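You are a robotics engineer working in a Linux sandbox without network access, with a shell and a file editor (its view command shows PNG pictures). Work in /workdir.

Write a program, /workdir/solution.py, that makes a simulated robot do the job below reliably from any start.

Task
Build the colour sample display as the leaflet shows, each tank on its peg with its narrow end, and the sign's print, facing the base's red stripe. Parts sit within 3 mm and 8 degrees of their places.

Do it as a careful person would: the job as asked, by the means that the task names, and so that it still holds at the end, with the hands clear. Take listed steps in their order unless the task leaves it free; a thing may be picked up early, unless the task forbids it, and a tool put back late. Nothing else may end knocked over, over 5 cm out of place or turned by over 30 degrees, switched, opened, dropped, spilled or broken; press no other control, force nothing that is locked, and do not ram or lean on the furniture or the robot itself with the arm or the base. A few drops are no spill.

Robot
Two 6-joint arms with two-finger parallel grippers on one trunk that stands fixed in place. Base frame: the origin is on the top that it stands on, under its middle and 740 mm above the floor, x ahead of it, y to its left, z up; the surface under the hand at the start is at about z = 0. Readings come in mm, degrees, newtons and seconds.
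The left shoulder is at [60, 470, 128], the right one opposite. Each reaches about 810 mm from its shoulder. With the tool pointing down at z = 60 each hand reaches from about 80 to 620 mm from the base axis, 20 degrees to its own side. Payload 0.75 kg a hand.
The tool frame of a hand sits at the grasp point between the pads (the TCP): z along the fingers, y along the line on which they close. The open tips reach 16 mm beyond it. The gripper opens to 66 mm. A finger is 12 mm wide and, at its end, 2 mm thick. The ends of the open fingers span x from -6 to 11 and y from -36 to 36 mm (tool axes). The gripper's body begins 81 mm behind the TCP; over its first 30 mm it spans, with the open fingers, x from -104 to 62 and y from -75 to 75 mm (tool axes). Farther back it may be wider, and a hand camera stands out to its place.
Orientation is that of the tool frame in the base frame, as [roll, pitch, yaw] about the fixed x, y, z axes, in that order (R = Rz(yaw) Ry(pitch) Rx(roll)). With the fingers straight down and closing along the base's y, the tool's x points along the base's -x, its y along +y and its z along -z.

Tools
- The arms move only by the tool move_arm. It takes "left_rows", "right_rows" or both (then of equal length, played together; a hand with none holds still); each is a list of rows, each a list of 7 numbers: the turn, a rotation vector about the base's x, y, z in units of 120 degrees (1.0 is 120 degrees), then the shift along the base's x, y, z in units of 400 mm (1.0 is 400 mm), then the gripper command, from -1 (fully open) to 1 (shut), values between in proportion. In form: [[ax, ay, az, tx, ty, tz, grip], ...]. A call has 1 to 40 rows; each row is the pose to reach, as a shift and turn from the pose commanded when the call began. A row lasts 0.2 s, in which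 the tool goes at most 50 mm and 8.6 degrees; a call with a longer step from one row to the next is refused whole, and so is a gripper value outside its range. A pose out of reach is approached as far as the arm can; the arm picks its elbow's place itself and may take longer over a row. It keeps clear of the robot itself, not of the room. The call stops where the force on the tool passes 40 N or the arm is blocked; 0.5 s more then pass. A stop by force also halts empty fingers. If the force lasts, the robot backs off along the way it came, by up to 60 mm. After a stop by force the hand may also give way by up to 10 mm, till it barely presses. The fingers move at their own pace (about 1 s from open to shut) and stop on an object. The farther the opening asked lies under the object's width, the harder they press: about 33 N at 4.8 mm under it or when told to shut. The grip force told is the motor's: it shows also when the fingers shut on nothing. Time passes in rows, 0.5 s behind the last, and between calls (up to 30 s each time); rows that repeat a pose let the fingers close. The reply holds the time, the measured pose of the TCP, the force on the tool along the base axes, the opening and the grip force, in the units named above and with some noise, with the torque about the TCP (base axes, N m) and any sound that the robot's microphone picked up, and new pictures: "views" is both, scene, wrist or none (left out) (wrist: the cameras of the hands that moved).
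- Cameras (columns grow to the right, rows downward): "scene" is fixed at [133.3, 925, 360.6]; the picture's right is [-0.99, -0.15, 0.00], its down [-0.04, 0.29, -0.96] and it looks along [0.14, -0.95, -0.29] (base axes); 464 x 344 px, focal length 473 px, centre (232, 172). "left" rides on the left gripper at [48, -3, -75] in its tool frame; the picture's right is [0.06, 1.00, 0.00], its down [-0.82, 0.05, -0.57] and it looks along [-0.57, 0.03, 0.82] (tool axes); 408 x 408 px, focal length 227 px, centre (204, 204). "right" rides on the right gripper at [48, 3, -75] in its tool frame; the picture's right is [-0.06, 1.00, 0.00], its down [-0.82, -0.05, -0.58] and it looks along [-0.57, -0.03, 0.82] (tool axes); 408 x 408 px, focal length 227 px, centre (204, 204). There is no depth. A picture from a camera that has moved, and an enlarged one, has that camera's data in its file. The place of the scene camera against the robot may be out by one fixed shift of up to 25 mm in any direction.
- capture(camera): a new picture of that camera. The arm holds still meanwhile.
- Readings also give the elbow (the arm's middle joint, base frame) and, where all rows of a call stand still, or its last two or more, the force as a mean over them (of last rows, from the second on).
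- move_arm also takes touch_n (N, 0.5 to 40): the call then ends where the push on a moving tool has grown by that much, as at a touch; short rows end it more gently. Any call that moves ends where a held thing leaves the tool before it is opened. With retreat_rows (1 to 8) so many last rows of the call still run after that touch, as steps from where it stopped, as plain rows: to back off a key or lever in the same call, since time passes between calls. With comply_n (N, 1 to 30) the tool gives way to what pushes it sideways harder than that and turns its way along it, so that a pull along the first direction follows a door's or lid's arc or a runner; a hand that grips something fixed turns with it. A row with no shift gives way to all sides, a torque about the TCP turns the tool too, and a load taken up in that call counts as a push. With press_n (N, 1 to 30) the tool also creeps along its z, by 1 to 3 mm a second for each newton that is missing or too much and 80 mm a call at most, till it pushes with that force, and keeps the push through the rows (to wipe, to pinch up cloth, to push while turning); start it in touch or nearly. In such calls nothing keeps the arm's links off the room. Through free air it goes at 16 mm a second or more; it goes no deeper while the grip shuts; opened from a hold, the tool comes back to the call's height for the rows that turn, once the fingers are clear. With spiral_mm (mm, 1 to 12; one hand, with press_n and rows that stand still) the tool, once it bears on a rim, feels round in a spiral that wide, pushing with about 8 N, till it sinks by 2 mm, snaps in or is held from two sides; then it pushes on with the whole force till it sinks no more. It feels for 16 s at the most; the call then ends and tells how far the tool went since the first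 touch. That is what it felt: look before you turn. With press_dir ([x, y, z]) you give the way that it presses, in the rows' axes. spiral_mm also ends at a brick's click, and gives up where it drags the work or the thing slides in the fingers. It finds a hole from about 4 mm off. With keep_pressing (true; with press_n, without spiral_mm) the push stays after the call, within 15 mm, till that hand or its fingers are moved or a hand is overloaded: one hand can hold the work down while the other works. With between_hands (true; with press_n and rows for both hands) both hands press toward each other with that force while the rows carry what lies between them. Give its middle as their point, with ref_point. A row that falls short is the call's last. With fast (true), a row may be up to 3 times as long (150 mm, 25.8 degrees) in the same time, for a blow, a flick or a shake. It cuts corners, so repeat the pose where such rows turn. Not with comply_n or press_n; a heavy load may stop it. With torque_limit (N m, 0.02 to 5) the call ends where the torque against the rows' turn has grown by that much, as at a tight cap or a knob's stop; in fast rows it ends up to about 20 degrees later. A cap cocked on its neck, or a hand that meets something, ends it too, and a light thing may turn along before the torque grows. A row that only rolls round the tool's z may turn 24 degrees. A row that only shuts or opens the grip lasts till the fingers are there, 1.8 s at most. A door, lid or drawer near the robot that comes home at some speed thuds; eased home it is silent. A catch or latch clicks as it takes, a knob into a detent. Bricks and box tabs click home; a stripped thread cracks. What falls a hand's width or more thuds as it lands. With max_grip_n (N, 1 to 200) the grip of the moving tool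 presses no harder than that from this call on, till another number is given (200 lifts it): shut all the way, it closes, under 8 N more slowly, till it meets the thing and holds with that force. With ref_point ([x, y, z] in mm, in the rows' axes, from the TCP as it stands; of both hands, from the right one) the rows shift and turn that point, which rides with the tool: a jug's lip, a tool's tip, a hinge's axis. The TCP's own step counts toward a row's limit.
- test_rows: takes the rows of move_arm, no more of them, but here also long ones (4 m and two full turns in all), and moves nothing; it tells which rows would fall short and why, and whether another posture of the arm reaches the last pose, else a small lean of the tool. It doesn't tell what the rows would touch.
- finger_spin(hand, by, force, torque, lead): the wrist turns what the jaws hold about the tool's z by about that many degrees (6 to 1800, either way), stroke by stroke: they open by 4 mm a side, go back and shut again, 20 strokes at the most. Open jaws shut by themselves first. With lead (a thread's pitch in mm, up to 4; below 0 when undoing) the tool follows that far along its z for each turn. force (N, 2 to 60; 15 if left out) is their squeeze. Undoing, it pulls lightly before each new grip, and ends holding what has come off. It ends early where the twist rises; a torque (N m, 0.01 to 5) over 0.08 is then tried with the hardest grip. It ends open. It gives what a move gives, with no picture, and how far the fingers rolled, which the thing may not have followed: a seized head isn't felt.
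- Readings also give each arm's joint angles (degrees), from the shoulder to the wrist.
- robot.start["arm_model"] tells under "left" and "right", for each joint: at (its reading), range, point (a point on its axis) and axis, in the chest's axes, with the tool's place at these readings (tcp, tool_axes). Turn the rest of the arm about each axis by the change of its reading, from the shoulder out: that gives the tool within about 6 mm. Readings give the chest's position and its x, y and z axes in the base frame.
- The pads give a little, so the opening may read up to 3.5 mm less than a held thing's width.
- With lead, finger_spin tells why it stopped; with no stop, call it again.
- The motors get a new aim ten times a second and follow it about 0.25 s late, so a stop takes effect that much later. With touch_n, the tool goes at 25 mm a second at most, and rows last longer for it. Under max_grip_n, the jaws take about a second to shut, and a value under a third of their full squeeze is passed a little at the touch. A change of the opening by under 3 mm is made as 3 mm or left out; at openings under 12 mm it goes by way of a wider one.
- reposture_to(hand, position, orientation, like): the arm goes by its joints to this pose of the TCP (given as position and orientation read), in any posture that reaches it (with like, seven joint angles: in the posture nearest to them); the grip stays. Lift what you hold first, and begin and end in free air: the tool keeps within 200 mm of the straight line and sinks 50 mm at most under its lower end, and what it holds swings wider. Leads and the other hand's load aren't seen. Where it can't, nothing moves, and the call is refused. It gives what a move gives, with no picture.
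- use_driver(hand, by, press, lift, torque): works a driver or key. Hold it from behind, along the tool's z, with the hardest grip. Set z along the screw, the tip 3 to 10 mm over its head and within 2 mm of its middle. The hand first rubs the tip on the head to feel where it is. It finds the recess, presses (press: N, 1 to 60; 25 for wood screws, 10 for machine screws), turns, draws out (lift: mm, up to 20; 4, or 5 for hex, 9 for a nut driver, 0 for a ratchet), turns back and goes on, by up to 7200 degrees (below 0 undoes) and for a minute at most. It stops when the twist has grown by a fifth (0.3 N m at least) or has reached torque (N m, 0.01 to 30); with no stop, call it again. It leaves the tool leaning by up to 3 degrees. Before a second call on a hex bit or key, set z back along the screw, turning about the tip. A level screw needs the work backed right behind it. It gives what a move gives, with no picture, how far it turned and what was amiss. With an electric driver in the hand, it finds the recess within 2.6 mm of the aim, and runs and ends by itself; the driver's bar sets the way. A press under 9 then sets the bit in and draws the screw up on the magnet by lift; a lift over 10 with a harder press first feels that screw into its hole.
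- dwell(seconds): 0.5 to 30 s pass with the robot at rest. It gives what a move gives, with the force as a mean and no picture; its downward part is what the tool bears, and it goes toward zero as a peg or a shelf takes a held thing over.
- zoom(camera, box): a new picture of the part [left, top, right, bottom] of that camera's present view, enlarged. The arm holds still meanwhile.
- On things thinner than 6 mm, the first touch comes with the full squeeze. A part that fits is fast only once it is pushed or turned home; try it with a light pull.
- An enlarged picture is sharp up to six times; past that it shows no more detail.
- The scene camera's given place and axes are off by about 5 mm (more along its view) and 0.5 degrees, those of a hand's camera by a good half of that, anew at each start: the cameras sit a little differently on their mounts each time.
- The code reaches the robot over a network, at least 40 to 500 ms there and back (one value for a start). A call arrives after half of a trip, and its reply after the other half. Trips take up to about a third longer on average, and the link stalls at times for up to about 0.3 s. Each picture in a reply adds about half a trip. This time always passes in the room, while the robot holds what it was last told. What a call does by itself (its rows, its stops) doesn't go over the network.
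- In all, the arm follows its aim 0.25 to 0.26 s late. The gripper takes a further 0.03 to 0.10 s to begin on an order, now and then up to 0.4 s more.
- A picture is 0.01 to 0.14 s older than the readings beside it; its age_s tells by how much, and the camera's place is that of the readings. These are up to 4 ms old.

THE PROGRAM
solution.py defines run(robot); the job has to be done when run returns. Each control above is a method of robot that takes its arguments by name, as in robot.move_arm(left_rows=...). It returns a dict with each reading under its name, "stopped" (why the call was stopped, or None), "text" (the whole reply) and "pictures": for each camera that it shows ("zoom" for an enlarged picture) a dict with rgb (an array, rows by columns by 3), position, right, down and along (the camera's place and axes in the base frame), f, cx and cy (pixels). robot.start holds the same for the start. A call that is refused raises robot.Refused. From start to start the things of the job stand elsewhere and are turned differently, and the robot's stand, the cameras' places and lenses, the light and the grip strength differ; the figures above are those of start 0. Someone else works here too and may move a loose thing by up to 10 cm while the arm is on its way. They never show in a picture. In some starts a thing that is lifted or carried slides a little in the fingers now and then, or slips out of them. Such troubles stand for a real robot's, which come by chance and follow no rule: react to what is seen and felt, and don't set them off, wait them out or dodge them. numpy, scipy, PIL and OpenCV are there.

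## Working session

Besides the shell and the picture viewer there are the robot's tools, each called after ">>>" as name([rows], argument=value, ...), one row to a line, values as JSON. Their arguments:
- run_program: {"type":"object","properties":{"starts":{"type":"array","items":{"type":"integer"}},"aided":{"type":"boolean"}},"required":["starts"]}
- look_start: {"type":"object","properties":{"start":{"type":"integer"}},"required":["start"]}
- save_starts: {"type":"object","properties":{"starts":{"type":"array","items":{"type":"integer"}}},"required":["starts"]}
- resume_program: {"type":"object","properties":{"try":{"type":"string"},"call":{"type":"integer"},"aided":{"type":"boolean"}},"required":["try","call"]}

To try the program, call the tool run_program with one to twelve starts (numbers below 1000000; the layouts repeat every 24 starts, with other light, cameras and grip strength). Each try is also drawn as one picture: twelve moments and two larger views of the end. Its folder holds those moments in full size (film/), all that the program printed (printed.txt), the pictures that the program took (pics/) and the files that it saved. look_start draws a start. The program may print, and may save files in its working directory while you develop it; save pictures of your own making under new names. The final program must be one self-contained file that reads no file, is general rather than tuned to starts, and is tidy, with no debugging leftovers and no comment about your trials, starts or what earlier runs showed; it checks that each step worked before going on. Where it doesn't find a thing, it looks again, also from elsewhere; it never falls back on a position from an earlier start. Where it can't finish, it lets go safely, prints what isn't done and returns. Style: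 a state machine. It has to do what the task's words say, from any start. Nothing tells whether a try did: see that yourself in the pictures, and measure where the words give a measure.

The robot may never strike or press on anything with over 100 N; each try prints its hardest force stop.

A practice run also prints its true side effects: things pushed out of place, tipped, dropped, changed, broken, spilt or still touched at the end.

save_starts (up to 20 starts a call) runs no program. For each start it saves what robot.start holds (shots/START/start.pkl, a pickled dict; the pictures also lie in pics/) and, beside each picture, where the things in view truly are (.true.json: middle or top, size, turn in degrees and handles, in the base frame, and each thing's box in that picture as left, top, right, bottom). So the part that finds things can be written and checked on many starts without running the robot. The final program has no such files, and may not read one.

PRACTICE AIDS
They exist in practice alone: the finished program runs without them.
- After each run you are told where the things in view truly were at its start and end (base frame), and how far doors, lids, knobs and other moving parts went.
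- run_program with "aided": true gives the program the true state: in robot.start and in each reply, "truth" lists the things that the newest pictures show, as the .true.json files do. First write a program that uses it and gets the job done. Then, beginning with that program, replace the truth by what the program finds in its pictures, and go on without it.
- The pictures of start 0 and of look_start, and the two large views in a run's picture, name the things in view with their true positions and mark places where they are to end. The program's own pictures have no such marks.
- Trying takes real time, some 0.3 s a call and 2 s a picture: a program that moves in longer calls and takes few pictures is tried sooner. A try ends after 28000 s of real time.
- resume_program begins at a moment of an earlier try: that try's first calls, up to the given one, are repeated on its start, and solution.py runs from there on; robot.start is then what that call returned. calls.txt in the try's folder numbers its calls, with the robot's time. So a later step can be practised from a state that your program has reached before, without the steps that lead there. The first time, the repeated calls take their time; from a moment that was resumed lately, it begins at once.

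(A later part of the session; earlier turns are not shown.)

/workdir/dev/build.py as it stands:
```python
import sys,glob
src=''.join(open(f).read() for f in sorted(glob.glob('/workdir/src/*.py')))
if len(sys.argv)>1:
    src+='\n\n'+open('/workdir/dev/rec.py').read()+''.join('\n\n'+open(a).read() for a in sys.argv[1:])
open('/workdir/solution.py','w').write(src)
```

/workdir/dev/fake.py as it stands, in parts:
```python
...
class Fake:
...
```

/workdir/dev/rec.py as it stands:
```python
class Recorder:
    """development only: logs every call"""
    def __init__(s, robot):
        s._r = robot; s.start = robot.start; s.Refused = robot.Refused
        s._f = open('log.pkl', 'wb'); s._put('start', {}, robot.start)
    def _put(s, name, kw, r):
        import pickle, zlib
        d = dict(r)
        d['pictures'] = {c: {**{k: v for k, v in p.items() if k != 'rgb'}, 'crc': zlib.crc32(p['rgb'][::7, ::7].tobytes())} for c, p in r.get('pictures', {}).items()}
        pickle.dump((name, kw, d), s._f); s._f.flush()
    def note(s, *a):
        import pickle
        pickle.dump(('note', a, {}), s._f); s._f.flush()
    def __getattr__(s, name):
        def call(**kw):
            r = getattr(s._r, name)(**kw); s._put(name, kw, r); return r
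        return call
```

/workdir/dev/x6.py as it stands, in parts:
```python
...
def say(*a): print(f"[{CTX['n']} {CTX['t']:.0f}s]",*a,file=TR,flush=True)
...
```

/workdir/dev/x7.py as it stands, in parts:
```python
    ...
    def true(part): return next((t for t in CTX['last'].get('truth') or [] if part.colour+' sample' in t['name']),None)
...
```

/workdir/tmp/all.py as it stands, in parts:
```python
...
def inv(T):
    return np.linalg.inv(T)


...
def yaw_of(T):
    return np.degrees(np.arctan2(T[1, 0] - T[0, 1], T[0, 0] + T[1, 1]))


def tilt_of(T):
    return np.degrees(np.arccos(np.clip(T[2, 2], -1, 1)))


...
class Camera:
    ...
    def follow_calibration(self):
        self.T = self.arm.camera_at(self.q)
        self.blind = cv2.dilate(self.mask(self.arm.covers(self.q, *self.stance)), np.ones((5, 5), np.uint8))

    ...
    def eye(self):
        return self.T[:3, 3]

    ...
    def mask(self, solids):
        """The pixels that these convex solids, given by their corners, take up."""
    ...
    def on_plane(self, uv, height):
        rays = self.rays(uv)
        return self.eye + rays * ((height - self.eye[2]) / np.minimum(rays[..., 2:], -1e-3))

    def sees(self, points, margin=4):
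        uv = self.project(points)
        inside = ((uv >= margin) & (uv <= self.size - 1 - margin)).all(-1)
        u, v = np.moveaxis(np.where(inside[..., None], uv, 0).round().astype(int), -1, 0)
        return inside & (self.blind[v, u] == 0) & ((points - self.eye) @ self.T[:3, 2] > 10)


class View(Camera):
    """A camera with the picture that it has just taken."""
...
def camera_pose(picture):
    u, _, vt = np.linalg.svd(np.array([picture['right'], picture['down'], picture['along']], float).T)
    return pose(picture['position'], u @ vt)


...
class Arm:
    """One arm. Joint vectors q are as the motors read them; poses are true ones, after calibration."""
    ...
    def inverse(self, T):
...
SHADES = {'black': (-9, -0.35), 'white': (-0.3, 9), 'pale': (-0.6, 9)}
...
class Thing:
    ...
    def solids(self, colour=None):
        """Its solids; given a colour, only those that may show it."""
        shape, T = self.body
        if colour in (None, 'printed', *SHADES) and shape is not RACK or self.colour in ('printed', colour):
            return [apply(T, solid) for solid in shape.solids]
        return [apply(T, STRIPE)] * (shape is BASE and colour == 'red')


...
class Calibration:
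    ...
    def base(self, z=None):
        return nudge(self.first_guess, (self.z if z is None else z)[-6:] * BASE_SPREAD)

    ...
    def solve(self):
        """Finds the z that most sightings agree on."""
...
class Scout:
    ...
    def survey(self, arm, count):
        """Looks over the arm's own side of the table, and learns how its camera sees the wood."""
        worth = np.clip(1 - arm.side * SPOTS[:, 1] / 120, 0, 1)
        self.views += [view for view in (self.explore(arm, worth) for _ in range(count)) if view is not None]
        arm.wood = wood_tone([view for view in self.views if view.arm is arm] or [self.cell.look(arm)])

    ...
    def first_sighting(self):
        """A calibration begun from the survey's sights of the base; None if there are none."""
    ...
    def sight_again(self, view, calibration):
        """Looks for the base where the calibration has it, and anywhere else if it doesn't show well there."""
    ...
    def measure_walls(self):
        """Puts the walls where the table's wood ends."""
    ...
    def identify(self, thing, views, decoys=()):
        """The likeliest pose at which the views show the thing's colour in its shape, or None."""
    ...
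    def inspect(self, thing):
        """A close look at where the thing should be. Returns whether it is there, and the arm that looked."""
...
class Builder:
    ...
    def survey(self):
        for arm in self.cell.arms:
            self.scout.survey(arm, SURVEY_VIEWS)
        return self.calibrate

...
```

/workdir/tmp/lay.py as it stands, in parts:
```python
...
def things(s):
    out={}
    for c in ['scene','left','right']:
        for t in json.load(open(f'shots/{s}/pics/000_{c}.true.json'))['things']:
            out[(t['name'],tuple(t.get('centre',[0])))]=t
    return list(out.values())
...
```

```bash
cd /workdir; sed -n 1,150p src/d_arm.py; cat dev/fake.py; cat dev/x6.py | head -80
```

```text
# ----------------------------------------------------------------------------------------------
# The arms: kinematics, calibration, and moving soft joints precisely
# ----------------------------------------------------------------------------------------------
UPPER_ARM, FOREARM, HAND = np.array([59.55, 0, 300]), 300.0, 199.8
LOW, HIGH = np.array([-60, -42, 21, -100, 14, -171]), np.array([115, 72, 164, 100, 122, 171])
PARKED = np.array([14.0, -22, 100, 0, 102, 0])
SAG = np.array([0, 0.16, 0.10, 0.6, 0.2, 0.1])  # degrees that each joint gives under 1 N m
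TRAIL = np.array([0.31, 0.6, 0.45, 0.15, 0.16, 0.4])  # by which it stops short of its aim
FRICTION = np.array([0.25, 0.58, 0.33, 0.05, 0.08, 0.18])  # by which its aim has to lead before it stirs
MOST_SLACK, MOST_TURN = np.array([0.5, 2.0, 0.9, 0.6, 0.4, 0.4]), 0.7  # limits on the lead while the hand touches
TOUCH_FORCE, PRESS_FORCE = 2.0, 7.0
ERROR_SPREAD = np.r_[[0.35] * 3, [2.5] * 3, 1.2, 0.6, 0.6, 3.5, 2, 2, 0.06, 0.2, 0.3, 0.3, [3.5] * 3]
UNCALIBRATED_SLOP, MAX_OPENING, WRIST_AHEAD = 25.0, 66.0, 85.0
ROW_SHIFT, ROW_TURN, MAX_ROWS = 38.0, 8.0, 40


class Setback(Exception):
    """A step could not be made or did not work."""


class Bump(Setback):
    """The arm has met something."""


class DisplayMoved(Setback):
    """The display does not show where it stood."""


class RackMoved(Setback):
    """A part does not show where it stood in the rack."""


class BadHold(Setback):
    """The part can't be fitted as it is held."""


def camera_pose(picture):
    u, _, vt = np.linalg.svd(np.array([picture['right'], picture['down'], picture['along']], float).T)
    return pose(picture['position'], u @ vt)


def line(A, B, step=12.0):
    """Poses from A (left out) to B along a straight line."""
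    x = difference(B, A)
    count = int(max(norm(x[3:]) / step, norm(x[:3]) / 5)) + 1
    return np.array([nudge(A, x * (k + 1) / count) for k in range(count)])


class Arm:
    """One arm. Joint vectors q are as the motors read them; poses are true ones, after calibration."""

    def __init__(self, robot, name):
        self.robot, self.name = robot, name
        self.side = 1 if name == 'right' else -1
        self.shoulder = np.array(robot.start['arm_model'][name]['point'][1]) + robot.start['chest position']
        self.errors, self.slop = np.zeros(len(ERROR_SPREAD)), UNCALIBRATED_SLOP
        self.read(robot.start)
        picture = robot.start['pictures'][name]
        self.nominal_mount = inv(self.forward(self.q)) @ camera_pose(picture)
        self.f, self.pixels = picture['f'], len(picture['rgb'])
        self.aim, self.grip, self.bumps = self.resting_aim(self.q), -1.0, []
        self.other = self.wood = self.part = self.hold = self.grasp = self.way_out = None

    # Kinematics. These take one pose or joint vector, or an array of them.
    def frames(self, q):
        """The frames of the upper arm, the forearm and the tool."""
        q = np.asarray(q).T
        upper = pose(self.shoulder, rz(self.side * q[0]) @ ry(q[1]))
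        fore = upper @ pose(UPPER_ARM, ry(q[2]))
        wrist = fore @ pose(FOREARM * Z, rz(self.side * q[3]) @ ry(q[4]) @ rz(self.side * q[5]))
        return upper, fore, wrist @ pose(HAND * Z)

    def forward(self, q):
        return self.frames(q)[2]

    def inverse(self, T):
        x, y, z = (T[..., :3, 3] - HAND * T[..., :3, 2] - self.shoulder).T
        upper, bend = norm(UPPER_ARM), np.arctan2(UPPER_ARM[0], UPPER_ARM[2])
        cosine = (x ** 2 + y ** 2 + z ** 2 - upper ** 2 - FOREARM ** 2) / (2 * upper * FOREARM)
        elbow, waist = np.arccos(np.clip(cosine, -1, 1)), np.arctan2(y, x)
        lift = np.arctan2(np.hypot(x, y), z) - np.arctan2(FOREARM * np.sin(elbow), upper + FOREARM * np.cos(elbow))
        M = ry(-(lift + elbow) / RAD) @ rz(-waist / RAD) @ T[..., :3, :3]
        return np.degrees([self.side * waist, lift - bend, elbow + bend,
                           self.side * np.arctan2(M[..., 1, 2], M[..., 0, 2]), np.arccos(np.clip(M[..., 2, 2], -1, 1)),
                           self.side * np.arctan2(M[..., 2, 1], -M[..., 2, 0])]).T

    def loads(self, q):
        """Roughly the torque of the arm's own weight on each joint, in N m."""
        upper, fore, tool = self.frames(q)
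        elbow, wrist = fore[..., :3, 3], tool[..., :3, 3] - HAND * tool[..., :3, 2]
        outward = np.cross(upper[..., :3, 1], Z)
        twist = 0.9 * np.cross(Z, tool[..., :3, :3] @ [-10, 0, 100])
        about_elbow = (1.35 * (wrist - elbow) * outward + twist * upper[..., :3, 1]).sum(-1)
        about_shoulder = about_elbow + 2.28 * ((elbow - self.shoulder) * outward).sum(-1)
        axes = self.side * fore[..., :3, 2], unit(np.cross(fore[..., :3, 2], tool[..., :3, 2]))
        return 9.81e-3 * np.array([0 * about_elbow, about_shoulder, about_elbow,
                                   *((twist * axis).sum(-1) for axis in axes), 0 * about_elbow]).T

    def resting_aim(self, q):
        return q - SAG * self.loads(q)

    def true_joints(self, q, errors=None):
        """The errors: the camera's mount (6), the joints' offsets (6), their flex under load (4), a shift (3)."""
        errors = self.errors if errors is None else errors
        return q + errors[6:12] + np.r_[0, errors[12:16], 0] * (self.loads(q) - [0, 8, 4, 0, 0, 0])

    def true_frames(self, q, errors=None):
        errors = self.errors if errors is None else errors
        return [pose(errors[16:]) @ T for T in self.frames(self.true_joints(q, errors))]

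    def tool_at(self, q):
        return self.true_frames(q)[2]

    def camera_at(self, q, errors=None):
        errors = self.errors if errors is None else errors
        return self.true_frames(q, errors)[2] @ nudge(self.nominal_mount, errors[:6])

    def joints_for(self, T):
        q = self.inverse(pose(-self.errors[16:]) @ T)
        return 2 * q - self.true_joints(q)

    def room(self, T):
        """How many degrees the tightest joint has to spare at this pose; negative if out of reach."""
        q = self.inverse(pose(-self.errors[16:]) @ T) - self.errors[6:12]
        return np.minimum(q - LOW, HIGH - q).min(-1)

    @property
    def tool(self):
        return self.tool_at(self.q)

    @property
    def mount(self):
        return nudge(self.nominal_mount, self.errors[:6])

    def box_round(self, points):
        """The square of the camera's picture that holds the points, or None if that is nearly all of it."""
        local = apply(inv(self.camera_at(self.q)), points)
        uv = np.clip(local[:, :2] / np.maximum(local[:, 2:], 1) * self.f + self.pixels / 2, 0, self.pixels)
        half = int(max(np.ptp(uv, axis=0).max() / 2 + 8, self.pixels / 12))
        u, v = np.clip((uv.min(0) + uv.max(0)) / 2, half, self.pixels - half).astype(int).tolist()
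        return [u - half, v - half, u + half, v + half] if half < 0.45 * self.pixels else None

    # The room that the arm takes up
    def bodies(self, q=None, opening=None):
        """Its links as (shape, pose), the fingers first."""
        *links, tool = self.true_frames(self.q if q is None else q)
        return hand_bodies(tool, self.opening if opening is None else opening) + [
            (shape, T) for (shape, _), T in zip(LINKS, links)]
"""kinematic stand-in robot for offline checks"""
from lib import *
class Fake:
    class Refused(Exception): pass
    def __init__(s,start=0):
        s.start=pickle.load(open(f'/workdir/shots/{start}/start.pkl','rb'));s.r={k:v for k,v in s.start.items()};s.calls=0;s.rows=0
        s.arms={n:Arm(s,n) for n in('left','right')};s.cmd={n:a.forward(a.aim) for n,a in s.arms.items()}
    def move_arm(s,**k):
        s.calls+=1
        for n,a in s.arms.items():
            if n+'_rows' in k:
                rows=np.array(k[n+'_rows']);s.rows+=len(rows);assert len(rows)<=40
                Ts=[s.cmd[n]]+[nudge(s.cmd[n],r[:6]*([120]*3+[400]*3)) for r in rows]
                for A,B in zip(Ts,Ts[1:]): d=difference(A,B);assert norm(d[:3])<8.6 and norm(d[3:])<50,d
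                s.cmd[n]=Ts[-1];q=a.inverse(Ts[-1]);a.q=q+SAG*a.loads(q);T=a.forward(a.q)
                s.r[n+'_position']=T[:3,3];s.r[n+'_orientation']=Rotation.from_matrix(T[:3,:3]).as_euler('xyz',degrees=True);s.r[n+'_opening']=33*(1-rows[-1][6])
        return dict(s.r,stopped=None)
    def capture(s,camera):
        a=s.arms[camera];T=a.forward(a.q)@a.nominal_mount
        return {'pictures':{camera:dict(s.start['pictures'][camera],position=T[:3,3],right=T[:3,0],down=T[:3,1],along=T[:3,2])}}
    def note(s,*a): pass
def mkview(c,p,name,opening=66,other_q=None,other_opening=66):
    a=c.left if name=='left' else c.right
    a.q=a.inverse(camT(p)@inv(a.nominal_mount));a.opening=opening
    if other_q is not None: a.other.q,a.other.opening=other_q,other_opening
    return View(a,p)
def truth(L,which=0):
    """every thing listed in the log (first sighting of each)"""
    out={}
    for n,k,r in L:
        tr=r.get('truth') or []
        for t in (tr['things'] if isinstance(tr,dict) else tr):
            key=t['name']+str(np.round(np.array(t['centre'])/8))
            out.setdefault(key,t)
    return list(out.values())
def views_of(L,c):
    V=[];p=None
    for n,k,r in L:
        if n in('capture','zoom'): p=list(r['pictures'].values())[0];tr=r.get('truth')
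        if n=='note' and k[0]=='view':
            v=mkview(c,p,k[1],k[3],k[4],k[5]);v.truth=tr;v.file=p['file'];V.append(v)
    return V
# development harness: traces what the program does
import time,pickle,traceback,os
np.set_printoptions(precision=1,suppress=True,linewidth=220)
TR=open('trace.txt','w');CTX={'t':0,'n':0}
def say(*a): print(f"[{CTX['n']} {CTX['t']:.0f}s]",*a,file=TR,flush=True)
class Rec2(Recorder):
    def _put(s,name,kw,r):
        if name!='start': CTX['n']+=1
        CTX['t']=r.get('time',CTX['t']);CTX['last']=r;CTX.setdefault('tr',{}).update({'display base':t for t in r.get('truth') or [] if 'display base' in t['name']});super()._put(name,kw,r)
def wrap(owner,name,after=None,before=None):
    f=owner[name] if isinstance(owner,dict) else getattr(owner,name)
    def g(*a,**k):
        if before: before(*a,**k)
        t=time.process_time();r=f(*a,**k)
        if after: after(r,time.process_time()-t,*a,**k)
        return r
    g.__name__=name
    if isinstance(owner,dict): owner[name]=g
    else: setattr(owner,name,g)
def P(T): return 'None' if T is None else f'{T[:3,3]} y{yaw_of(T):.1f} t{tilt_of(T):.1f}'
def snapshot(b):
    c=b.cell
    return dict(arms=[{k:getattr(a,k) for k in('errors','slop','wood','grasp','q','aim','grip','opening','way_out')}|{'part':a.part and c.things.index(a.part)}|(dict(held=a.hold.grasp,width=a.hold.width,firm=a.hold.firm) if a.hold else {}) for a in c.arms],
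                things=[(t.T,t.seated) for t in c.things],walls=c.walls.T,part=b.part and c.things.index(b.part),plain=b.scout.plain,more=[(t.source,t.near) for t in c.things])
def instrument(robot,b):
    c=b.cell
    for st in 'survey calibrate take_stock choose_part find_part find_display find_rack make_plan pick hand_over relay seat put_aside review finish'.split():
        if hasattr(Builder,st): wrap(Builder,st,before=lambda s,st=st:(robot.note('state',st,CTX['n'],snapshot(s)),say('==',st,s.part.name if s.part else '') if st not in('choose_part','make_plan') else 0))
    wrap(Builder,'recover',before=lambda s,e:say('!!! SETBACK',e,'openings',[a.opening for a in c.arms]))
    def looked(v,t,cell,arm,points=None): v.n=CTX['n'];robot.note('view',arm.name,v.q,arm.opening,arm.other.q,arm.other.opening,v.n,snapshot(b))
    wrap(Cell,'look',looked)
    wrap(Scout,'identify',lambda r,t,s,th,V,*a:say(' identify',th.name,P(r),f'{t:.1f}s'))
    wrap(Scout,'recognise',lambda r,t,s,th,v,G,*a:say(' recognise',th.name,r,P(th.T),'d',difference(th.T,G[0]),'q',CTX['q'][CTX['q0']:],f'{t:.1f}s'),lambda *a:CTX.update(q0=len(CTX['q'])))
    CTX['q']=[]
    def located(f,t,V,shape,T,*a,**k):
        CTX['q'].append(round(float(f.quality),2))
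        if c.base.T is not None: robot.note('fit',[getattr(v,'n',0) for v in V],[v.T for v in V],next((n for n in('PANEL','SHELF','SIGN','TANK','BASE','LEAFLET') if globals()[n] is shape),'GROUP'),T,f.T,f.quality,CTX['n'])
        CTX.setdefault('fits',[]).append((f,T))
    wrap(globals(),'locate',located)
    def measured(G,t,g,part,place,views,sp):
        F=CTX['fits'][CTX['f0']:];rel=difference(inv(G.place)@G.T,np.eye(4));f=G.fit
        robot.note('measure',c.things.index(part),f.T,G.place,CTX['n'])
        say('  gauge',' '.join(f'a{x.quality:.2f}/{x.found:.0f}/{norm(apply(x.T@inv(T),f.T[:3,3])-f.T[:3,3]):.1f}' for x,T in F[:len({v.arm for v in views})]),f'q {f.quality:.2f}/{f.found:.0f} slid',difference(f.T,CTX['T0']),'rel',rel,'true',TRUE(part,G.T),len(views),f"sx {np.sqrt(G.place[:3,0]@f.covariance[3:,3:]@G.place[:3,0]):.2f}",f'{t:.1f}s')
    def TRUE(part,T):
        key={PANEL:'side panel',SHELF:'pegged',SIGN:'header'}.get(part.shape,part.colour+' sample');tr=CTX.get('tr',{})
        ts=[t for t in CTX['last'].get('truth') or [] if key in t['name']]
        if not ts or 'display base' not in tr: return ''
        t=min(ts,key=lambda t:norm(np.array(t['centre'])-apply(T,part.shape.middle)));bs=tr['display base'];B=pose(np.array(bs['centre'])+10*Z,rz(bs['yaw']))
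        return apply(inv(B),t['centre'])-apply(part.place,np.array([0,0,13.4]) if part.shape is TANK else part.shape.middle),t['tilt']
    wrap(Gauge,'gauge',measured,lambda g,part,*a:CTX.update(f0=len(CTX.get('fits',[])),T0=part.body[1]))
    wrap(Gauge,'confirm',lambda r,t,*a:say('  confirm',r))
    wrap(Planner,'plan',lambda p,t,s,part:say(' plan',None if p is None else (f'{p.cost:.1f}',p.hold.arm.name,'H' if p.taker else 'D' if p.rest is None else f'R{tilt_of(p.goal):.0f}',p.hold.width,apply(p.hold.grasp,PAD),f'lean {180-tilt_of(p.hold.grasp):.0f}',f'goal {p.goal[:3,3]}'),f'{t:.1f}s'))
    def mark(*a,**k): CTX['n0']=CTX['n']
    wrap(Arm,'settle',lambda r,t,a,T,k,up,tol,**kw:say('  settle',CTX['n']-CTX['n0'],f'steps, off {r:.1f} F {a.force@up:.1f}'),mark)
    wrap(Arm,'press',lambda r,t,a,T,k:say('  press',CTX['n']-CTX['n0'],'steps',a.misses(T,k,Z)[0].mean(0),f'{a.misses(T,k,Z)[1]:.1f}','F',a.force),mark)
    wrap(Hands,'close_on',lambda r,t,h,p,T,hold,*a:say('  closed',hold.arm.opening))
    wrap(Gauge,'post_observer',lambda r,t,*a:say('  observer',r,f'{t:.1f}s'))
    wrap(Scout,'calibrate',lambda r,t,s,arm,cal,n:say(' calibrated',arm.name,r,cal.agreement(arm),sum(v.arm is arm for v in cal.sightings),P(cal.base())))
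    wrap(Scout,'measure_walls',lambda r,t,s:say(' walls',c.walls.T[:2,3]))
    wrap(Cell,'travel',lambda r,t,*a:r or say('  travel failed',f'{t:.1f}s'))
def run(robot):
    robot=Rec2(robot);b=Builder(robot);instrument(robot,b)
    if 'cell' in globals().get('HOOKS',{}): HOOKS['cell'](robot,b)
    try: b.run()
    except Exception: traceback.print_exc(file=TR);raise
    finally: robot.note('state','end',CTX['n'],snapshot(b));say('END',sum(p.seated for p in b.cell.parts),f'cpu {time.process_time():.0f}')
def _fih(r,t,part,view,spread):
    F=CTX['fits'][CTX['f1']:];say('  in hand',r,[(round(float(f.quality),2),difference(f.T,T)) for f,T in F])
wrap(globals(),'find_in_hand',_fih,lambda *a:CTX.update(f1=len(CTX.get('fits',[]))))
```

```bash
cd /workdir/dev; cat > plain.py <<'E'
"""replays survey and calibration of a plain run from its pictures"""
from fake import *
import glob,json,re
from PIL import Image
np.set_printoptions(precision=1,suppress=True,linewidth=220)
def pic(f):
    p=json.load(open(f[:-3]+'json'));p['rgb']=np.array(Image.open(f).convert('RGB'));p['file']=f;return p
def P(T): return 'None' if T is None else f'{T[:3,3]} y{yaw_of(T):.1f} t{tilt_of(T):.1f}'
def load(run):
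    d=f'/workdir/runs/{run}/pics/';f=Fake(0);f.start=dict(f.start)
    b=Builder(f);c=b.cell
    for a in c.arms:
        p0=pic(d+f'000_{a.name}.png');a.f=p0['f'];f.start['pictures']=dict(f.start['pictures'],**{a.name:p0})
        a.q=a.inverse(camera_pose(p0)@inv(a.nominal_mount))
    files=[x for x in sorted(glob.glob(d+'*.png'),key=lambda x:int(x.split('/')[-1].split('_')[0])) if '000_' not in x]
    def view(x):
        a=c.left if 'left' in x.split('/')[-1] else c.right;p=pic(x)
        a.q=a.inverse(camera_pose(p)@inv(a.nominal_mount));v=View(a,p);v.file=x;return v
    b.files,b.view=files,view
    it=iter(files)
    def nxt(arm,qs,worth,points=None):
        x=next(it)
        if arm.name not in x.split('/')[-1]: raise StopIteration
        return view(x)
    c.look_from_best=nxt;c.viewpoints=lambda *a:[];Arm.set_opening=lambda *a,**k:None
    b.survey()
    sc=b.scout;cal=sc.first_sighting();rest=files[12:]
    for a in c.arms[::-1]:
        k=0
        while rest[k].endswith(a.name+'.png') and k<24: k+=1
        for turn,x in enumerate(rest[:k if a is c.right else min(k,9)],1):
            sc.sight_again(view(x),cal);cal.solve()
            if turn%4==0:
                for v in [v for v in cal.sightings if v.arm is a]: sc.sight_again(v,cal)
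                cal.solve()
        rest=rest[k:]
    c.base.T=cal.base()
    for v in sc.views: v.follow_calibration()
    sc.measure_walls()
    return b
if __name__=='__main__':
    import sys
    b=load(sys.argv[1]);c,sc=b.cell,b.scout;print('base',P(c.base.T),'walls',c.walls.T[:2,3])
    for s in range(8):
        c.rng=np.random.default_rng(s);print(P(sc.identify(c.leaflet,sc.views)))
E
time python3 plain.py 033_start221; python3 - <<'E'
import json,glob
for s in (5,):
    for f in glob.glob(f'/workdir/shots/{s}/pics/*.true.json')+glob.glob(f'/workdir/shots/{s}/*.true.json'):
        t=json.load(open(f));t=t['things'] if isinstance(t,dict) else t
        print([x for x in t if 'leaflet' in x['name']])
E
sed -n 160,173p ../src/b_shapes.py
```

```text
base [307.   14.5  20. ] y178.2 t0.1 walls [ 795. -640.]
[566.4  14.8   2.3] y-91.5 t0.2
[566.5  21.1   2.8] y-91.5 t0.1
[566.5  14.8   2. ] y-91.5 t0.3
[566.6  20.9   2.4] y-91.5 t0.2
[566.5  14.9   2.1] y-91.5 t0.4
[566.7  20.2   1.8] y-91.6 t0.4
[566.5  14.8   2.2] y-91.5 t0.3
[566.6  20.7   2.4] y-91.5 t0.2
[]
[]
[]
    sheet = np.array([(-210, 0, 3), (210, 0, 3), (210, 183, 264), (-210, 183, 264)])
    return Shape(ring(sheet), [np.vstack([sheet, sheet + (0, 3, -2), rectangle(0, 190, 0, 210, 3)])])


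def solid_shape(*solids):
    return Shape([], list(solids))


# The leaflet's rows of tanks, from left to right for someone who faces the stripe.
UPPER_ROW, LOWER_ROW = ('blue', 'purple', 'black', 'white'), ('red', 'orange', 'yellow', 'green')
PEGS, SLOTS = (-81, -27, 27, 81), (-114, 114)
BASE, PANEL, SHELF, SIGN, TANK = base_shape(SLOTS), panel_shape(), shelf_shape(), sign_shape(), Tank()
LEAFLET = leaflet_shape()
RACK = Shape(ring(rectangle(0, 0, 0, 62, 137)), [grid((-62, 62), (-137, 137), (-18, 0))])
real	0m18.568s
user	0m21.552s
sys	0m0.376s
```

```bash
cd /workdir/dev; cat > p2.py <<'E'
from plain import *
b=load('033_start221');c,sc=b.cell,b.scout
for s in range(3):
    c.rng=np.random.default_rng(s)
    for t in c.things[1:]: t.T=None
    c.leaflet.T=sc.identify(c.leaflet,sc.views)
    for part in c.shelves + sorted(c.tanks, key=lambda tank: tank.colour in SHADES):
        part.T = sc.identify(part, sc.views);print(s,part.name,P(part.T))
print([x.split('/')[-1][:-4] for x in b.files if 295<int(x.split('/')[-1].split('_')[0])<470])
pur=c.tanks[1]
for x in b.files:
    n=int(x.split('/')[-1].split('_')[0])
    if 305<n<400 and 'zoom' not in x:
        v=b.view(x);pur.T=None
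        print(n,v.arm.name,v.sees(np.array([[572,-284,13.]])),P(sc.identify(pur,[v])))
E
time python3 p2.py
```

```text
0 shelf [378.2 173.2  22. ] y-178.1 t0.4
0 shelf [ 251.9 -173.9    5.2] y17.7 t0.2
0 blue tank [ 453.  -281.6   -0. ] y88.3 t0.1
0 purple tank [ 576.  -280.1   -0.2] y-118.2 t0.3
0 red tank [ 502.7 -139.1   -0. ] y157.5 t0.2
0 orange tank [ 443.1 -376.9   -0.6] y-59.1 t0.6
0 yellow tank [ 588.3 -474.2   -0.1] y25.3 t0.1
0 green tank [ 535.1 -389.2   -0. ] y65.9 t0.0
0 black tank [ 203.6 -411.4   -0. ] y32.3 t0.5
0 white tank [ 235.7 -326.8    0.7] y-129.2 t0.2
1 shelf [378.2 173.2  22. ] y1.9 t0.4
1 shelf [ 251.9 -173.9    5.2] y17.7 t0.3
1 blue tank [ 453.  -281.6   -0.1] y88.3 t0.1
1 purple tank [ 576.1 -280.2   -0.2] y-118.3 t0.4
1 red tank [ 502.8 -138.9   -0.2] y158.0 t0.2
1 orange tank [ 443.3 -376.6    0.2] y-61.1 t0.8
1 yellow tank [ 588.3 -474.3   -0. ] y25.4 t0.3
1 green tank [ 535.3 -389.2   -0.1] y66.4 t0.1
1 black tank [ 203.3 -411.2   -0.3] y30.8 t0.9
1 white tank [ 235.4 -326.5   -0.2] y-127.3 t0.5
2 shelf [378.2 173.2  22. ] y-178.1 t0.4
2 shelf [ 251.9 -173.9    5.2] y17.7 t0.3
2 blue tank [ 453.1 -281.5   -0.2] y87.8 t0.2
2 purple tank [ 576.1 -280.1   -0.2] y-118.6 t0.0
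2 red tank [ 502.8 -139.    -0.1] y158.1 t0.2
2 orange tank [ 443.  -376.4    0. ] y-57.8 t0.3
2 yellow tank [ 588.3 -474.3   -0.1] y25.5 t0.2
2 green tank [ 535.  -388.9   -0.1] y65.1 t0.7
2 black tank [ 203.5 -411.1    0.2] y31.0 t0.2
2 white tank [ 235.5 -326.5   -0. ] y-127.3 t0.8
['303_right', '307_zoom', '310_right', '312_left', '314_right', '317_right', '319_right', '321_left', '323_left', '325_right', '327_right', '329_left', '331_left', '333_left', '336_left', '338_left', '340_left', '342_right', '344_right', '346_right', '348_left', '350_right', '352_left', '355_right', '357_left', '359_left', '361_right', '363_right', '365_right', '367_right', '370_right', '372_left', '374_right', '377_right', '379_left', '381_right', '383_left', '386_left', '388_left', '390_right', '392_right', '394_right', '396_right', '398_right', '400_right', '402_left', '404_left', '406_right', '409_right', '411_left', '413_left', '415_right', '417_left', '419_right', '421_left', '423_right', '426_right', '428_left', '430_right', '432_right', '434_right', '436_right', '438_zoom', '441_zoom', '450_zoom', '461_zoom', '466_zoom']
310 right [ True] [ 575.5 -279.6    0.6] y-113.6 t0.3
312 left [False] None
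314 right [ True] [ 575.4 -280.8    0.1] y-113.7 t0.1
317 right [False] None
319 right [False] None
321 left [False] None
323 left [False] [ 575.9 -281.7    0.1] y-117.1 t0.3
325 right [ True] None
327 right [ True] [ 575.8 -281.4    0.3] y-116.3 t0.6
329 left [False] None
331 left [False] [ 586.4 -295.4    0.1] y7.1 t0.2
333 left [False] None
336 left [False] [ 578.6 -272.8    0.1] y74.7 t0.2
338 left [ True] [ 576.4 -279.8    0. ] y-121.1 t0.5
340 left [False] None
342 right [ True] [ 577.9 -281.2   -0. ] y-119.2 t0.4
344 right [ True] [ 575.9 -278.3    0.1] y-120.9 t0.1
346 right [ True] [ 575.1 -280.    -0.1] y-112.8 t0.3
348 left [ True] [ 577.3 -282.1    0.1] y-121.5 t0.3
350 right [ True] [ 575.8 -279.8   -0. ] y-111.4 t0.1
352 left [False] None
355 right [False] None
357 left [False] None
359 left [False] None
361 right [ True] [ 576.  -280.3   -0. ] y-113.2 t0.1
363 right [ True] [ 574.2 -280.6   -0. ] y-114.0 t0.2
365 right [ True] [ 576.9 -278.1   -0.1] y-122.1 t0.1
367 right [ True] [ 575.9 -277.4    0. ] y-120.7 t0.2
370 right [ True] [ 577.1 -280.9   -0. ] y-116.1 t0.1
372 left [False] None
374 right [ True] [ 576.5 -278.1    0.1] y-121.9 t0.2
377 right [ True] [ 577.7 -279.7   -0. ] y-121.1 t0.1
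379 left [False] None
381 right [ True] [ 577.  -277.4    0.1] y-120.1 t0.4
383 left [False] None
386 left [False] None
388 left [False] None
390 right [ True] [ 575.  -280.3    0. ] y-113.9 t0.0
392 right [ True] [ 577.3 -279.    -0. ] y-121.2 t0.0
394 right [ True] [ 575.  -280.    -0.1] y-113.6 t0.3
396 right [ True] [ 575.1 -279.7   -0. ] y-117.2 t0.5
398 right [ True] [ 577.1 -280.     0. ] y-119.5 t0.1
real	1m4.370s
user	1m8.935s
sys	0m0.256s
```

```bash
cd /workdir/dev; cat > p3.py <<'E'
from plain import *
b=load('033_start221');c,sc=b.cell,b.scout
for x in b.files:
    n=int(x.split('/')[-1].split('_')[0])
    if 305<n<437 and 'zoom' not in x:
        v=b.view(x);print(n,v.arm.name[0],v.eye.round(),v.on_plane([204,130],0)[:2].round(),end=' | ')
print()
res=collections.Counter()
for s in range(80):
    c.rng=np.random.default_rng(s);T=sc.identify(c.leaflet,sc.views)
    res[None if T is None else (round(T[0,3],-1),round(T[1,3],-1),round(yaw_of(T),-1))]+=1
print(res)
T=sc.identify(c.leaflet,sc.views)
c.leaflet.T=T
tiles=[]
for v in sc.views:
    im=v.rgb.copy();m=v.mask(c.leaflet.solids());cs,_=cv2.findContours(m,cv2.RETR_LIST,cv2.CHAIN_APPROX_NONE);cv2.drawContours(im,cs,-1,(255,0,0),1);tiles.append(cv2.resize(im,(320,320)))
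Image.fromarray(np.vstack([np.hstack(tiles[i:i+4]) for i in (0,4,8)])).save('../tmp/p1.png')
E
time python3 p3.py
```

```text
310 r [ 412. -215.  423.] [ 525. -171.] | 312 l [299. 185. 480.] [396. 168.] | 314 r [ 470. -269.  441.] [ 594. -329.] | 317 r [ 247. -138.  433.] [298. -61.] | 319 r [ 574. -254.  369.] [550. -90.] | 321 l [487. 262. 442.] [612. 227.] | 323 l [484. 125. 392.] [566.  75.] | 325 r [ 475. -519.  448.] [ 591. -500.] | 327 r [ 452. -224.  378.] [ 656. -120.] | 329 l [299. 119. 418.] [546.  70.] | 331 l [468. 103. 322.] [581.  45.] | 333 l [485. 167. 367.] [602. 128.] | 336 l [538. 200. 389.] [598. 120.] | 338 l [412.  96. 447.] [593.  75.] | 340 l [394. 188. 358.] [551.  55.] | 342 r [ 439. -137.  474.] [ 585. -155.] | 344 r [ 415. -155.  439.] [ 565. -236.] | 346 r [ 412. -229.  434.] [ 533. -252.] | 348 l [380.  93. 384.] [534.  60.] | 350 r [ 436. -188.  488.] [ 557. -190.] | 352 l [362.  75. 432.] [502. 137.] | 355 r [ 297. -287.  498.] [ 287. -257.] | 357 l [307. 119. 475.] [328. 133.] | 359 l [348. 158. 386.] [358.  42.] | 361 r [ 451. -294.  453.] [ 622. -180.] | 363 r [ 371. -470.  444.] [ 534. -533.] | 365 r [ 417. -181.  447.] [568. -84.] | 367 r [368. -92. 463.] [530. -72.] | 370 r [ 515. -295.  431.] [ 669. -161.] | 372 l [381.  71. 406.] [546.  55.] | 374 r [ 454. -156.  406.] [597. -77.] | 377 r [ 400. -127.  353.] [552. -60.] | 379 l [458. 101. 396.] [576. 149.] | 381 r [ 503. -107.  370.] [605. -90.] | 383 l [402. 190. 441.] [390.  84.] | 386 l [390. 242. 428.] [420. 100.] | 388 l [421. 252. 457.] [380. 106.] | 390 r [ 411. -210.  460.] [ 597. -232.] | 392 r [ 452. -158.  381.] [569. -53.] | 394 r [ 453. -178.  403.] [ 594. -149.] | 396 r [ 382. -174.  432.] [ 506. -300.] | 398 r [ 263. -109.  443.] [211.   2.] | 400 r [ 464. -318.  456.]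 [ 589. -269.] | 402 l [356. 306. 508.] [329. 226.] | 404 l [581. 333. 415.] [605. 200.] | 406 r [ 319. -128.  438.] [362. -28.] | 409 r [ 487. -229.  458.] [ 561. -238.] | 411 l [467. 291. 424.] [646. 190.] | 413 l [435. 181. 381.] [546.  95.] | 415 r [ 382. -294.  432.] [ 647. -271.] | 417 l [554. 357. 429.] [541.  26.] | 419 r [ 439. -241.  446.] [ 608. -130.] | 421 l [469. 265. 388.] [592.  81.] | 423 r [ 509. -183.  371.] [ 644. -176.] | 426 r [ 548. -143.  353.] [ 610. -115.] | 428 l [126.  97. 482.] [130.  -1.] | 430 r [ 428. -181.  422.] [ 651. -210.] | 432 r [ 489. -272.  437.] [ 567. -227.] | 434 r [ 474. -284.  424.] [ 605. -146.] | 436 r [ 503. -289.  414.] [ 729. -132.] | 
Counter({(np.float64(570.0), np.float64(20.0), np.float64(-90.0)): 41, (np.float64(570.0), np.float64(10.0), np.float64(-90.0)): 36, (np.float64(780.0), np.float64(220.0), np.float64(180.0)): 3})
real	0m57.088s
user	1m4.941s
sys	0m0.352s
```

View /workdir/tmp/p1.png

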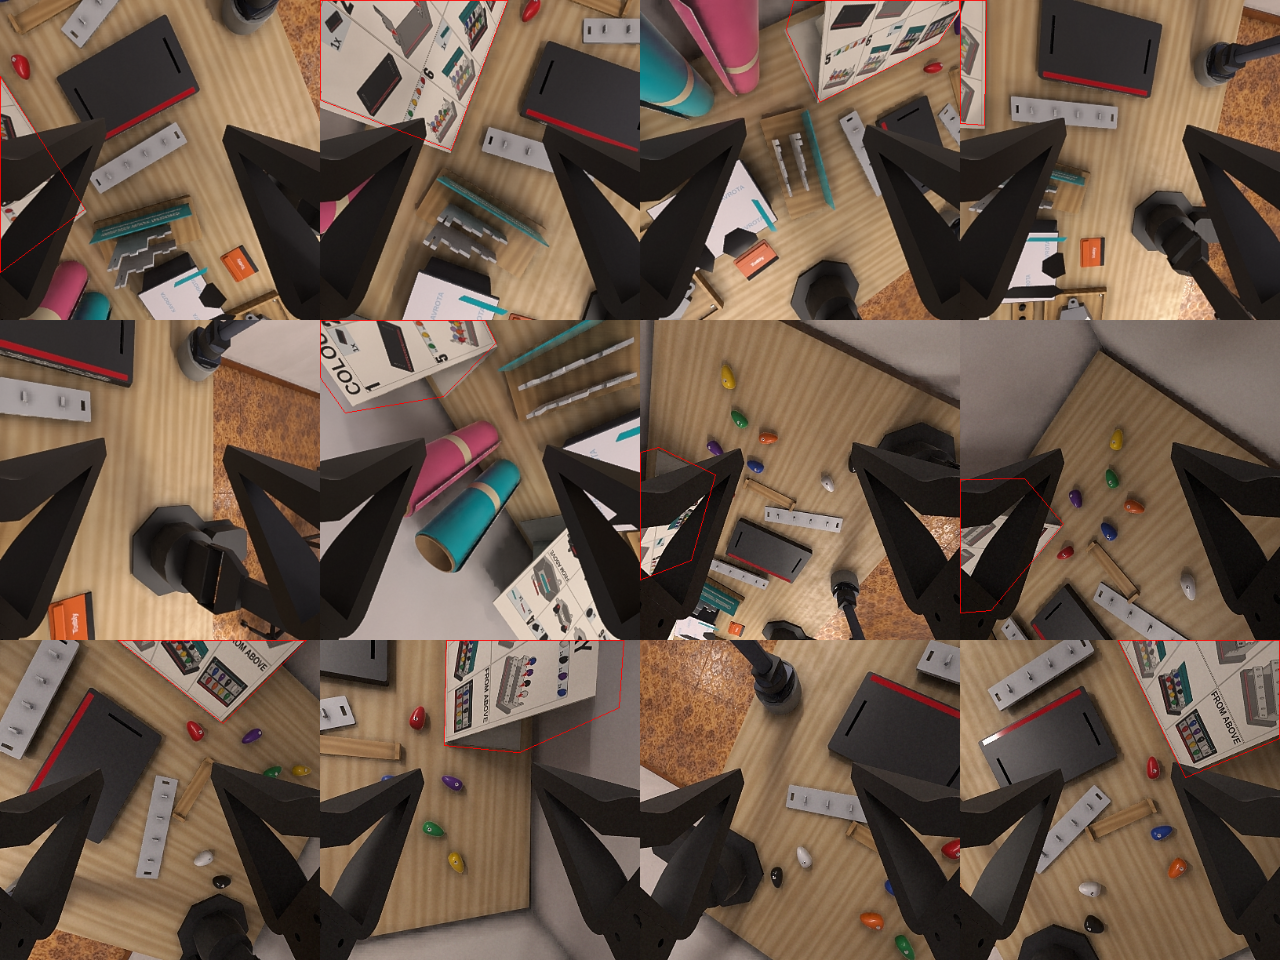

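```bash
cd /workdir/dev; cat > p4.py <<'E'
from plain import *
d='/workdir/runs/033_start221/pics/'
tiles=[]
for n in ['436_right','438_zoom','441_zoom','450_zoom']:
    p=pic(d+n+'.png');T=camera_pose(p);r=T[:3,:3]@np.array([(p['rgb'].shape[1]/2-p['cx'])/p['f'],(p['rgb'].shape[0]/2-p['cy'])/p['f'],1])
    print(n,T[:3,3],T[:3,3]+r*(13-T[2,3])/r[2]);tiles.append(cv2.resize(p['rgb'],(300,300)))
Image.fromarray(np.hstack(tiles)).save('../tmp/p1.png')
E
python3 p4.py; sed -n 300,330p ../runs/033_start221/calls.txt | tr '\n' ';'; echo; sed -n 425,452p ../runs/033_start221/calls.txt | tr '\n' ';'
```

```text
436_right [ 502.6 -289.2  409.1] [697.2  34.2  13. ]
438_zoom [ 270.  -423.5  172.9] [ 223.  -417.7   13. ]
441_zoom [ 198.6 -407.6  184. ] [ 197.1 -416.2   13. ]
450_zoom [ 121.7 -132.6  180.7] [ 129.6 -123.5   13. ]
300 501.9 s move_arm;301 501.9 s capture;302 510.1 s move_arm;303 510.2 s capture;304 512.5 s move_arm;305 512.6 s capture;306 514.4 s move_arm;307 514.5 s capture;308 517.0 s move_arm;309 517.1 s capture;310 519.0 s move_arm;311 519.1 s capture;312 520.9 s move_arm;313 521.0 s capture;314 523.7 s move_arm;315 523.8 s capture;316 532.1 s move_arm;317 532.2 s capture;318 535.5 s move_arm;319 535.5 s capture;320 538.1 s move_arm;321 538.2 s capture;322 543.0 s move_arm;323 543.1 s capture;324 546.4 s move_arm;325 546.5 s capture;326 549.2 s move_arm;327 549.3 s capture;328 552.2 s move_arm;329 552.3 s capture;330 560.7 s move_arm;
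425 742.0 s move_arm;426 743.5 s move_arm;427 745.0 s move_arm;428 747.0 s move_arm;429 748.2 s move_arm;430 748.3 s zoom;431 750.4 s move_arm;432 750.5 s capture;433 752.1 s move_arm;434 753.1 s move_arm;435 754.0 s move_arm;436 755.0 s move_arm;437 756.0 s move_arm;438 757.2 s move_arm;439 758.1 s move_arm;440 759.1 s move_arm;441 759.2 s capture;442 760.6 s move_arm;443 762.4 s move_arm;444 764.2 s move_arm;445 764.2 s zoom;446 766.7 s move_arm;447 771.1 s move_arm;448 771.2 s zoom;449 783.5 s move_arm;450 789.0 s move_arm;451 789.0 s zoom;452 790.8 s move_arm;
```

View /workdir/tmp/p1.png

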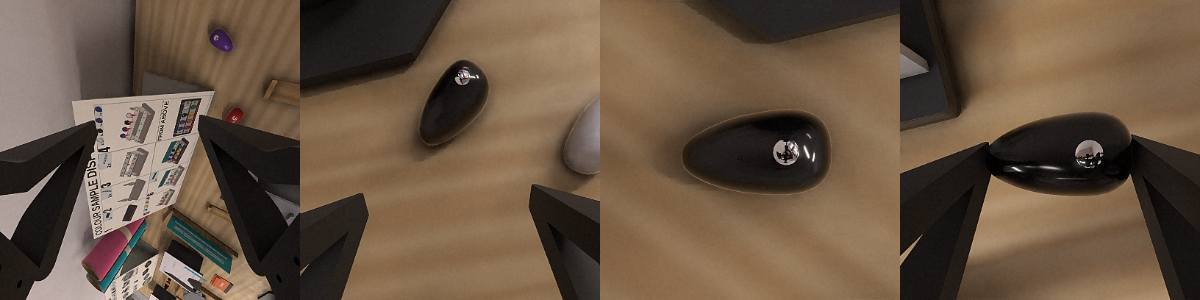

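```bash
cd /workdir; cat > dev/x14.py <<'E'
# harness: survey only, then a search for the purple tank
def _only(self):
    for t in self.cell.things: say('thing',t.name,P(t.T))
    say('inspect',self.cell.tanks[1].T is not None and self.scout.inspect(self.cell.tanks[1]))
    return None
Builder.choose_part=_only
E
python3 dev/build.py dev/x6.py dev/x14.py
```

```text
(no output)
```

>>> run_program(starts=[221])

```text
start 221: the program ran to its end; ended at 168 s after 71 calls; force stops 0; side effects: none; picture: runs/034_start221/film.png
truly, at the start (base frame, mm): black display base middle [304.0, 12.0, 10.0], turned 178.0 degrees; stepped side panel middle [461.0, 352.0, 64.0], turned -102.0 degrees; stepped side panel middle [471.0, 396.0, 64.0], turned -102.0 degrees; pegged shelf middle [376.0, 170.0, 23.0], turned 2.0 degrees; pegged shelf middle [248.0, -176.0, 7.0], turned -163.0 degrees; red sample tank middle [499.0, -142.0, 13.0], turned 159.0 degrees; orange sample tank middle [438.0, -378.0, 13.0], turned -66.0 degrees; yellow sample tank middle [582.0, -477.0, 13.0], turned 27.0 degrees; green sample tank middle [529.0, -393.0, 13.0], turned 63.0 degrees; blue sample tank middle [448.0, -285.0, 13.0], turned 85.0 degrees; purple sample tank middle [572.0, -284.0, 13.0], turned -118.0 degrees; black sample tank middle [198.0, -412.0, 13.0], turned 35.0 degrees; white sample tank middle [231.0, -327.0, 13.0], turned -123.0 degrees; teal header sign middle [443.0, 310.0, 40.0], turned -12.0 degrees; shelf rest middle [376.0, 170.0, 8.0], turned 2.0 degrees; shelf rest middle [376.0, -214.0, 8.0], turned -3.0 degrees
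truly, at the end (base frame, mm): black display base middle [304.0, 12.0, 10.0], turned 178.0 degrees; stepped side panel middle [461.0, 352.0, 64.0], turned -102.0 degrees; stepped side panel middle [471.0, 396.0, 64.0], turned -102.0 degrees; pegged shelf middle [376.0, 170.0, 23.0], turned 2.0 degrees; pegged shelf middle [248.0, -176.0, 7.0], turned -163.0 degrees; red sample tank middle [499.0, -142.0, 13.0], turned 159.0 degrees; orange sample tank middle [438.0, -378.0, 13.0], turned -66.0 degrees; yellow sample tank middle [582.0, -477.0, 13.0], turned 27.0 degrees; green sample tank middle [529.0, -393.0, 13.0], turned 63.0 degrees; blue sample tank middle [448.0, -285.0, 13.0], turned 85.0 degrees; purple sample tank middle [572.0, -284.0, 13.0], turned -118.0 degrees; black sample tank middle [198.0, -412.0, 13.0], turned 35.0 degrees; white sample tank middle [231.0, -327.0, 13.0], turned -123.0 degrees; teal header sign middle [443.0, 310.0, 40.0], turned -12.0 degrees; teal vinyl stripe middle [402.0, 486.0, 70.0], turned -180.0 degrees; slotted rack middle [452.0, 354.0, 9.0], turned -102.0 degrees
```

```bash
cd /workdir; python3 dev/build.py; cat runs/034_start221/trace.txt; for n in 002_left 018_right 031_right; do cat runs/033_start221/pics/$n.json; echo; cat runs/034_start221/pics/$n.json; echo; done
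```

```text
[0 0s] == survey 
[25 39s] == calibrate 
[44 87s]  calibrated right True 11 11 [306.2  14.8  19.9] y178.2 t0.2
[67 144s]  calibrated left True 12 12 [306.5  14.2  20. ] y178.2 t0.1
[67 144s] == take_stock 
[67 144s]  walls [ 785. -640.]
[67 144s]  identify leaflet [566.   21.6   0.4] y-91.6 t0.2 0.4s
[67 144s] == find_rack 
[67 144s]  identify stock [453.7 356.7  19.9] y-101.8 t0.2 3.0s
[69 153s]  recognise stock True [454.2 356.9  19.4] y-101.9 t0.3 d [-0.1  0.3 -0.1  0.4  0.2 -0.5] q [0.82, 0.47] 1.0s
[69 153s]  identify shelf [ 250.3 -173.4    4.9] y-162.4 t0.2 0.8s
[69 153s]  identify shelf [378.4 173.   23.3] y-178.0 t0.9 0.8s
[69 153s]  identify blue tank [ 451.9 -282.6   -0.1] y83.7 t0.2 1.1s
[69 153s]  identify purple tank [ 574.5 -280.3   -0.2] y-114.7 t0.2 1.1s
[69 153s]  identify red tank [ 501.3 -138.8   -0.2] y157.5 t0.2 1.1s
[69 153s]  identify orange tank [ 442.3 -376.2   -0.1] y-62.6 t0.3 0.9s
[69 153s]  identify yellow tank [ 586.  -473.5   -0.1] y30.7 t0.1 1.1s
[69 153s]  identify green tank [ 533.8 -391.5    0.1] y59.7 t0.3 1.0s
[69 153s]  identify black tank [ 200.9 -410.    -0. ] y38.0 t0.6 1.3s
[69 153s]  identify white tank [ 234.7 -326.     0.1] y-123.1 t0.7 1.5s
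[69 153s] thing base [306.5  14.2  20. ] y178.2 t0.1
[69 153s] thing rack [454.2 356.9  19.4] y-101.9 t0.3
[69 153s] thing leaflet [566.   21.6   0.4] y-91.6 t0.2
[69 153s] thing side panel [463.  355.1  19.4] y-101.9 t0.3
[69 153s] thing side panel [472.2 399.1  19.2] y-101.9 t0.3
[69 153s] thing shelf [ 250.3 -173.4    4.9] y-162.4 t0.2
[69 153s] thing shelf [378.4 173.   23.3] y-178.0 t0.9
[69 153s] thing blue tank [ 451.9 -282.6   -0.1] y83.7 t0.2
[69 153s] thing purple tank [ 574.5 -280.3   -0.2] y-114.7 t0.2
[69 153s] thing black tank [ 200.9 -410.    -0. ] y38.0 t0.6
[69 153s] thing white tank [ 234.7 -326.     0.1] y-123.1 t0.7
[69 153s] thing red tank [ 501.3 -138.8   -0.2] y157.5 t0.2
[69 153s] thing orange tank [ 442.3 -376.2   -0.1] y-62.6 t0.3
[69 153s] thing yellow tank [ 586.  -473.5   -0.1] y30.7 t0.1
[69 153s] thing green tank [ 533.8 -391.5    0.1] y59.7 t0.3
[69 153s] thing sign [444.9 312.8   5.6] y-11.9 t0.3
[71 168s]  recognise purple tank True [ 575.7 -280.9   -0.2] y-117.7 t0.1 d [ 0.   0.  -3.   1.2 -0.6 -0. ] q [0.77, 0.42] 0.8s
[71 168s] inspect (True, <<run_path>.Arm object at 0x7faca394da90>)
[71 168s] END 0 cpu 60
{"position": [287.5, 137.4, 455.8], "right": [-0.8611, 0.5084, 0.0048], "down": [0.5052, 0.8546, 0.1202], "along": [0.057, 0.106, -0.9927], "f": 226.7, "cx": 204.0, "cy": 204.0, "age_s": 0.056}
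{"position": [287.5, 138.0, 455.3], "right": [-0.8611, 0.5083, 0.0006], "down": [0.5048, 0.8552, 0.117], "along": [0.0589, 0.1011, -0.9931], "f": 226.7, "cx": 204.0, "cy": 204.0, "age_s": 0.033}
{"position": [338.6, -509.5, 480.8], "right": [-0.9226, -0.3698, -0.11], "down": [-0.3812, 0.8292, 0.4087], "along": [-0.0599, 0.419, -0.906], "f": 226.7, "cx": 204.0, "cy": 204.0, "age_s": 0.045}
{"position": [338.7, -509.3, 481.2], "right": [-0.9218, -0.3723, -0.1082], "down": [-0.3829, 0.8304, 0.4046], "along": [-0.0608, 0.4144, -0.9081], "f": 226.7, "cx": 204.0, "cy": 204.0, "age_s": 0.042}
{"position": [424.3, -168.1, 418.3], "right": [0.8727, -0.4811, -0.0836], "down": [-0.4782, -0.8766, 0.0542], "along": [-0.0993, -0.0073, -0.995], "f": 226.7, "cx": 204.0, "cy": 204.0, "age_s": 0.027}
cat: runs/034_start221/pics/031_right.json: No such file or directory
```

```bash
cd /workdir/dev; cat > p5.py <<'E'
from plain import *
import sys,lib
b=load(sys.argv[1]);c,sc=b.cell,b.scout
res=collections.Counter()
for s in range(int(sys.argv[2]),int(sys.argv[3])):
    c.rng=np.random.default_rng(s);T=sc.identify(c.leaflet,sc.views)
    res[None if T is None else (int(round(T[0,3],-1)),int(round(T[1,3],-1)),int(round(yaw_of(T),-1)))]+=1
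print(sys.argv[1],dict(res))
E
(OMP_NUM_THREADS=1 python3 p5.py 033_start221 100 280 &  OMP_NUM_THREADS=1 python3 p5.py 033_start221 300 480; wait)
python3 - <<'E'
import json,glob
out={}
for f in glob.glob('/workdir/shots/*/**/*.true.json',recursive=True):
    t=json.load(open(f));t=t['things'] if isinstance(t,dict) else t
    for x in t:
        if 'leaflet' in x['name']: out[int(f.split('/')[3])%24]=(x['centre'],x['yaw'])
print(sorted(out.items()))
E
```

```text
033_start221 {(570, 20, -90): 89, (570, 10, -90): 89, (780, 220, 180): 2}
033_start221 {(570, 10, -90): 91, (570, 20, -90): 85, (780, 220, 180): 4}
[(1, ([655.0, -35.0, 133.0], -88.0)), (5, ([659.0, 16.0, 133.0], -92.0)), (9, ([669.0, 40.0, 133.0], -90.0)), (10, ([659.0, 9.0, 133.0], -93.0)), (11, ([646.0, 17.0, 133.0], -89.0)), (12, ([669.0, -10.0, 133.0], -89.0)), (13, ([591.0, 71.0, 133.0], -93.0)), (17, ([641.0, 89.0, 133.0], -94.0)), (21, ([621.0, 8.0, 133.0], -90.0)), (22, ([581.0, 52.0, 133.0], -90.0))]
```

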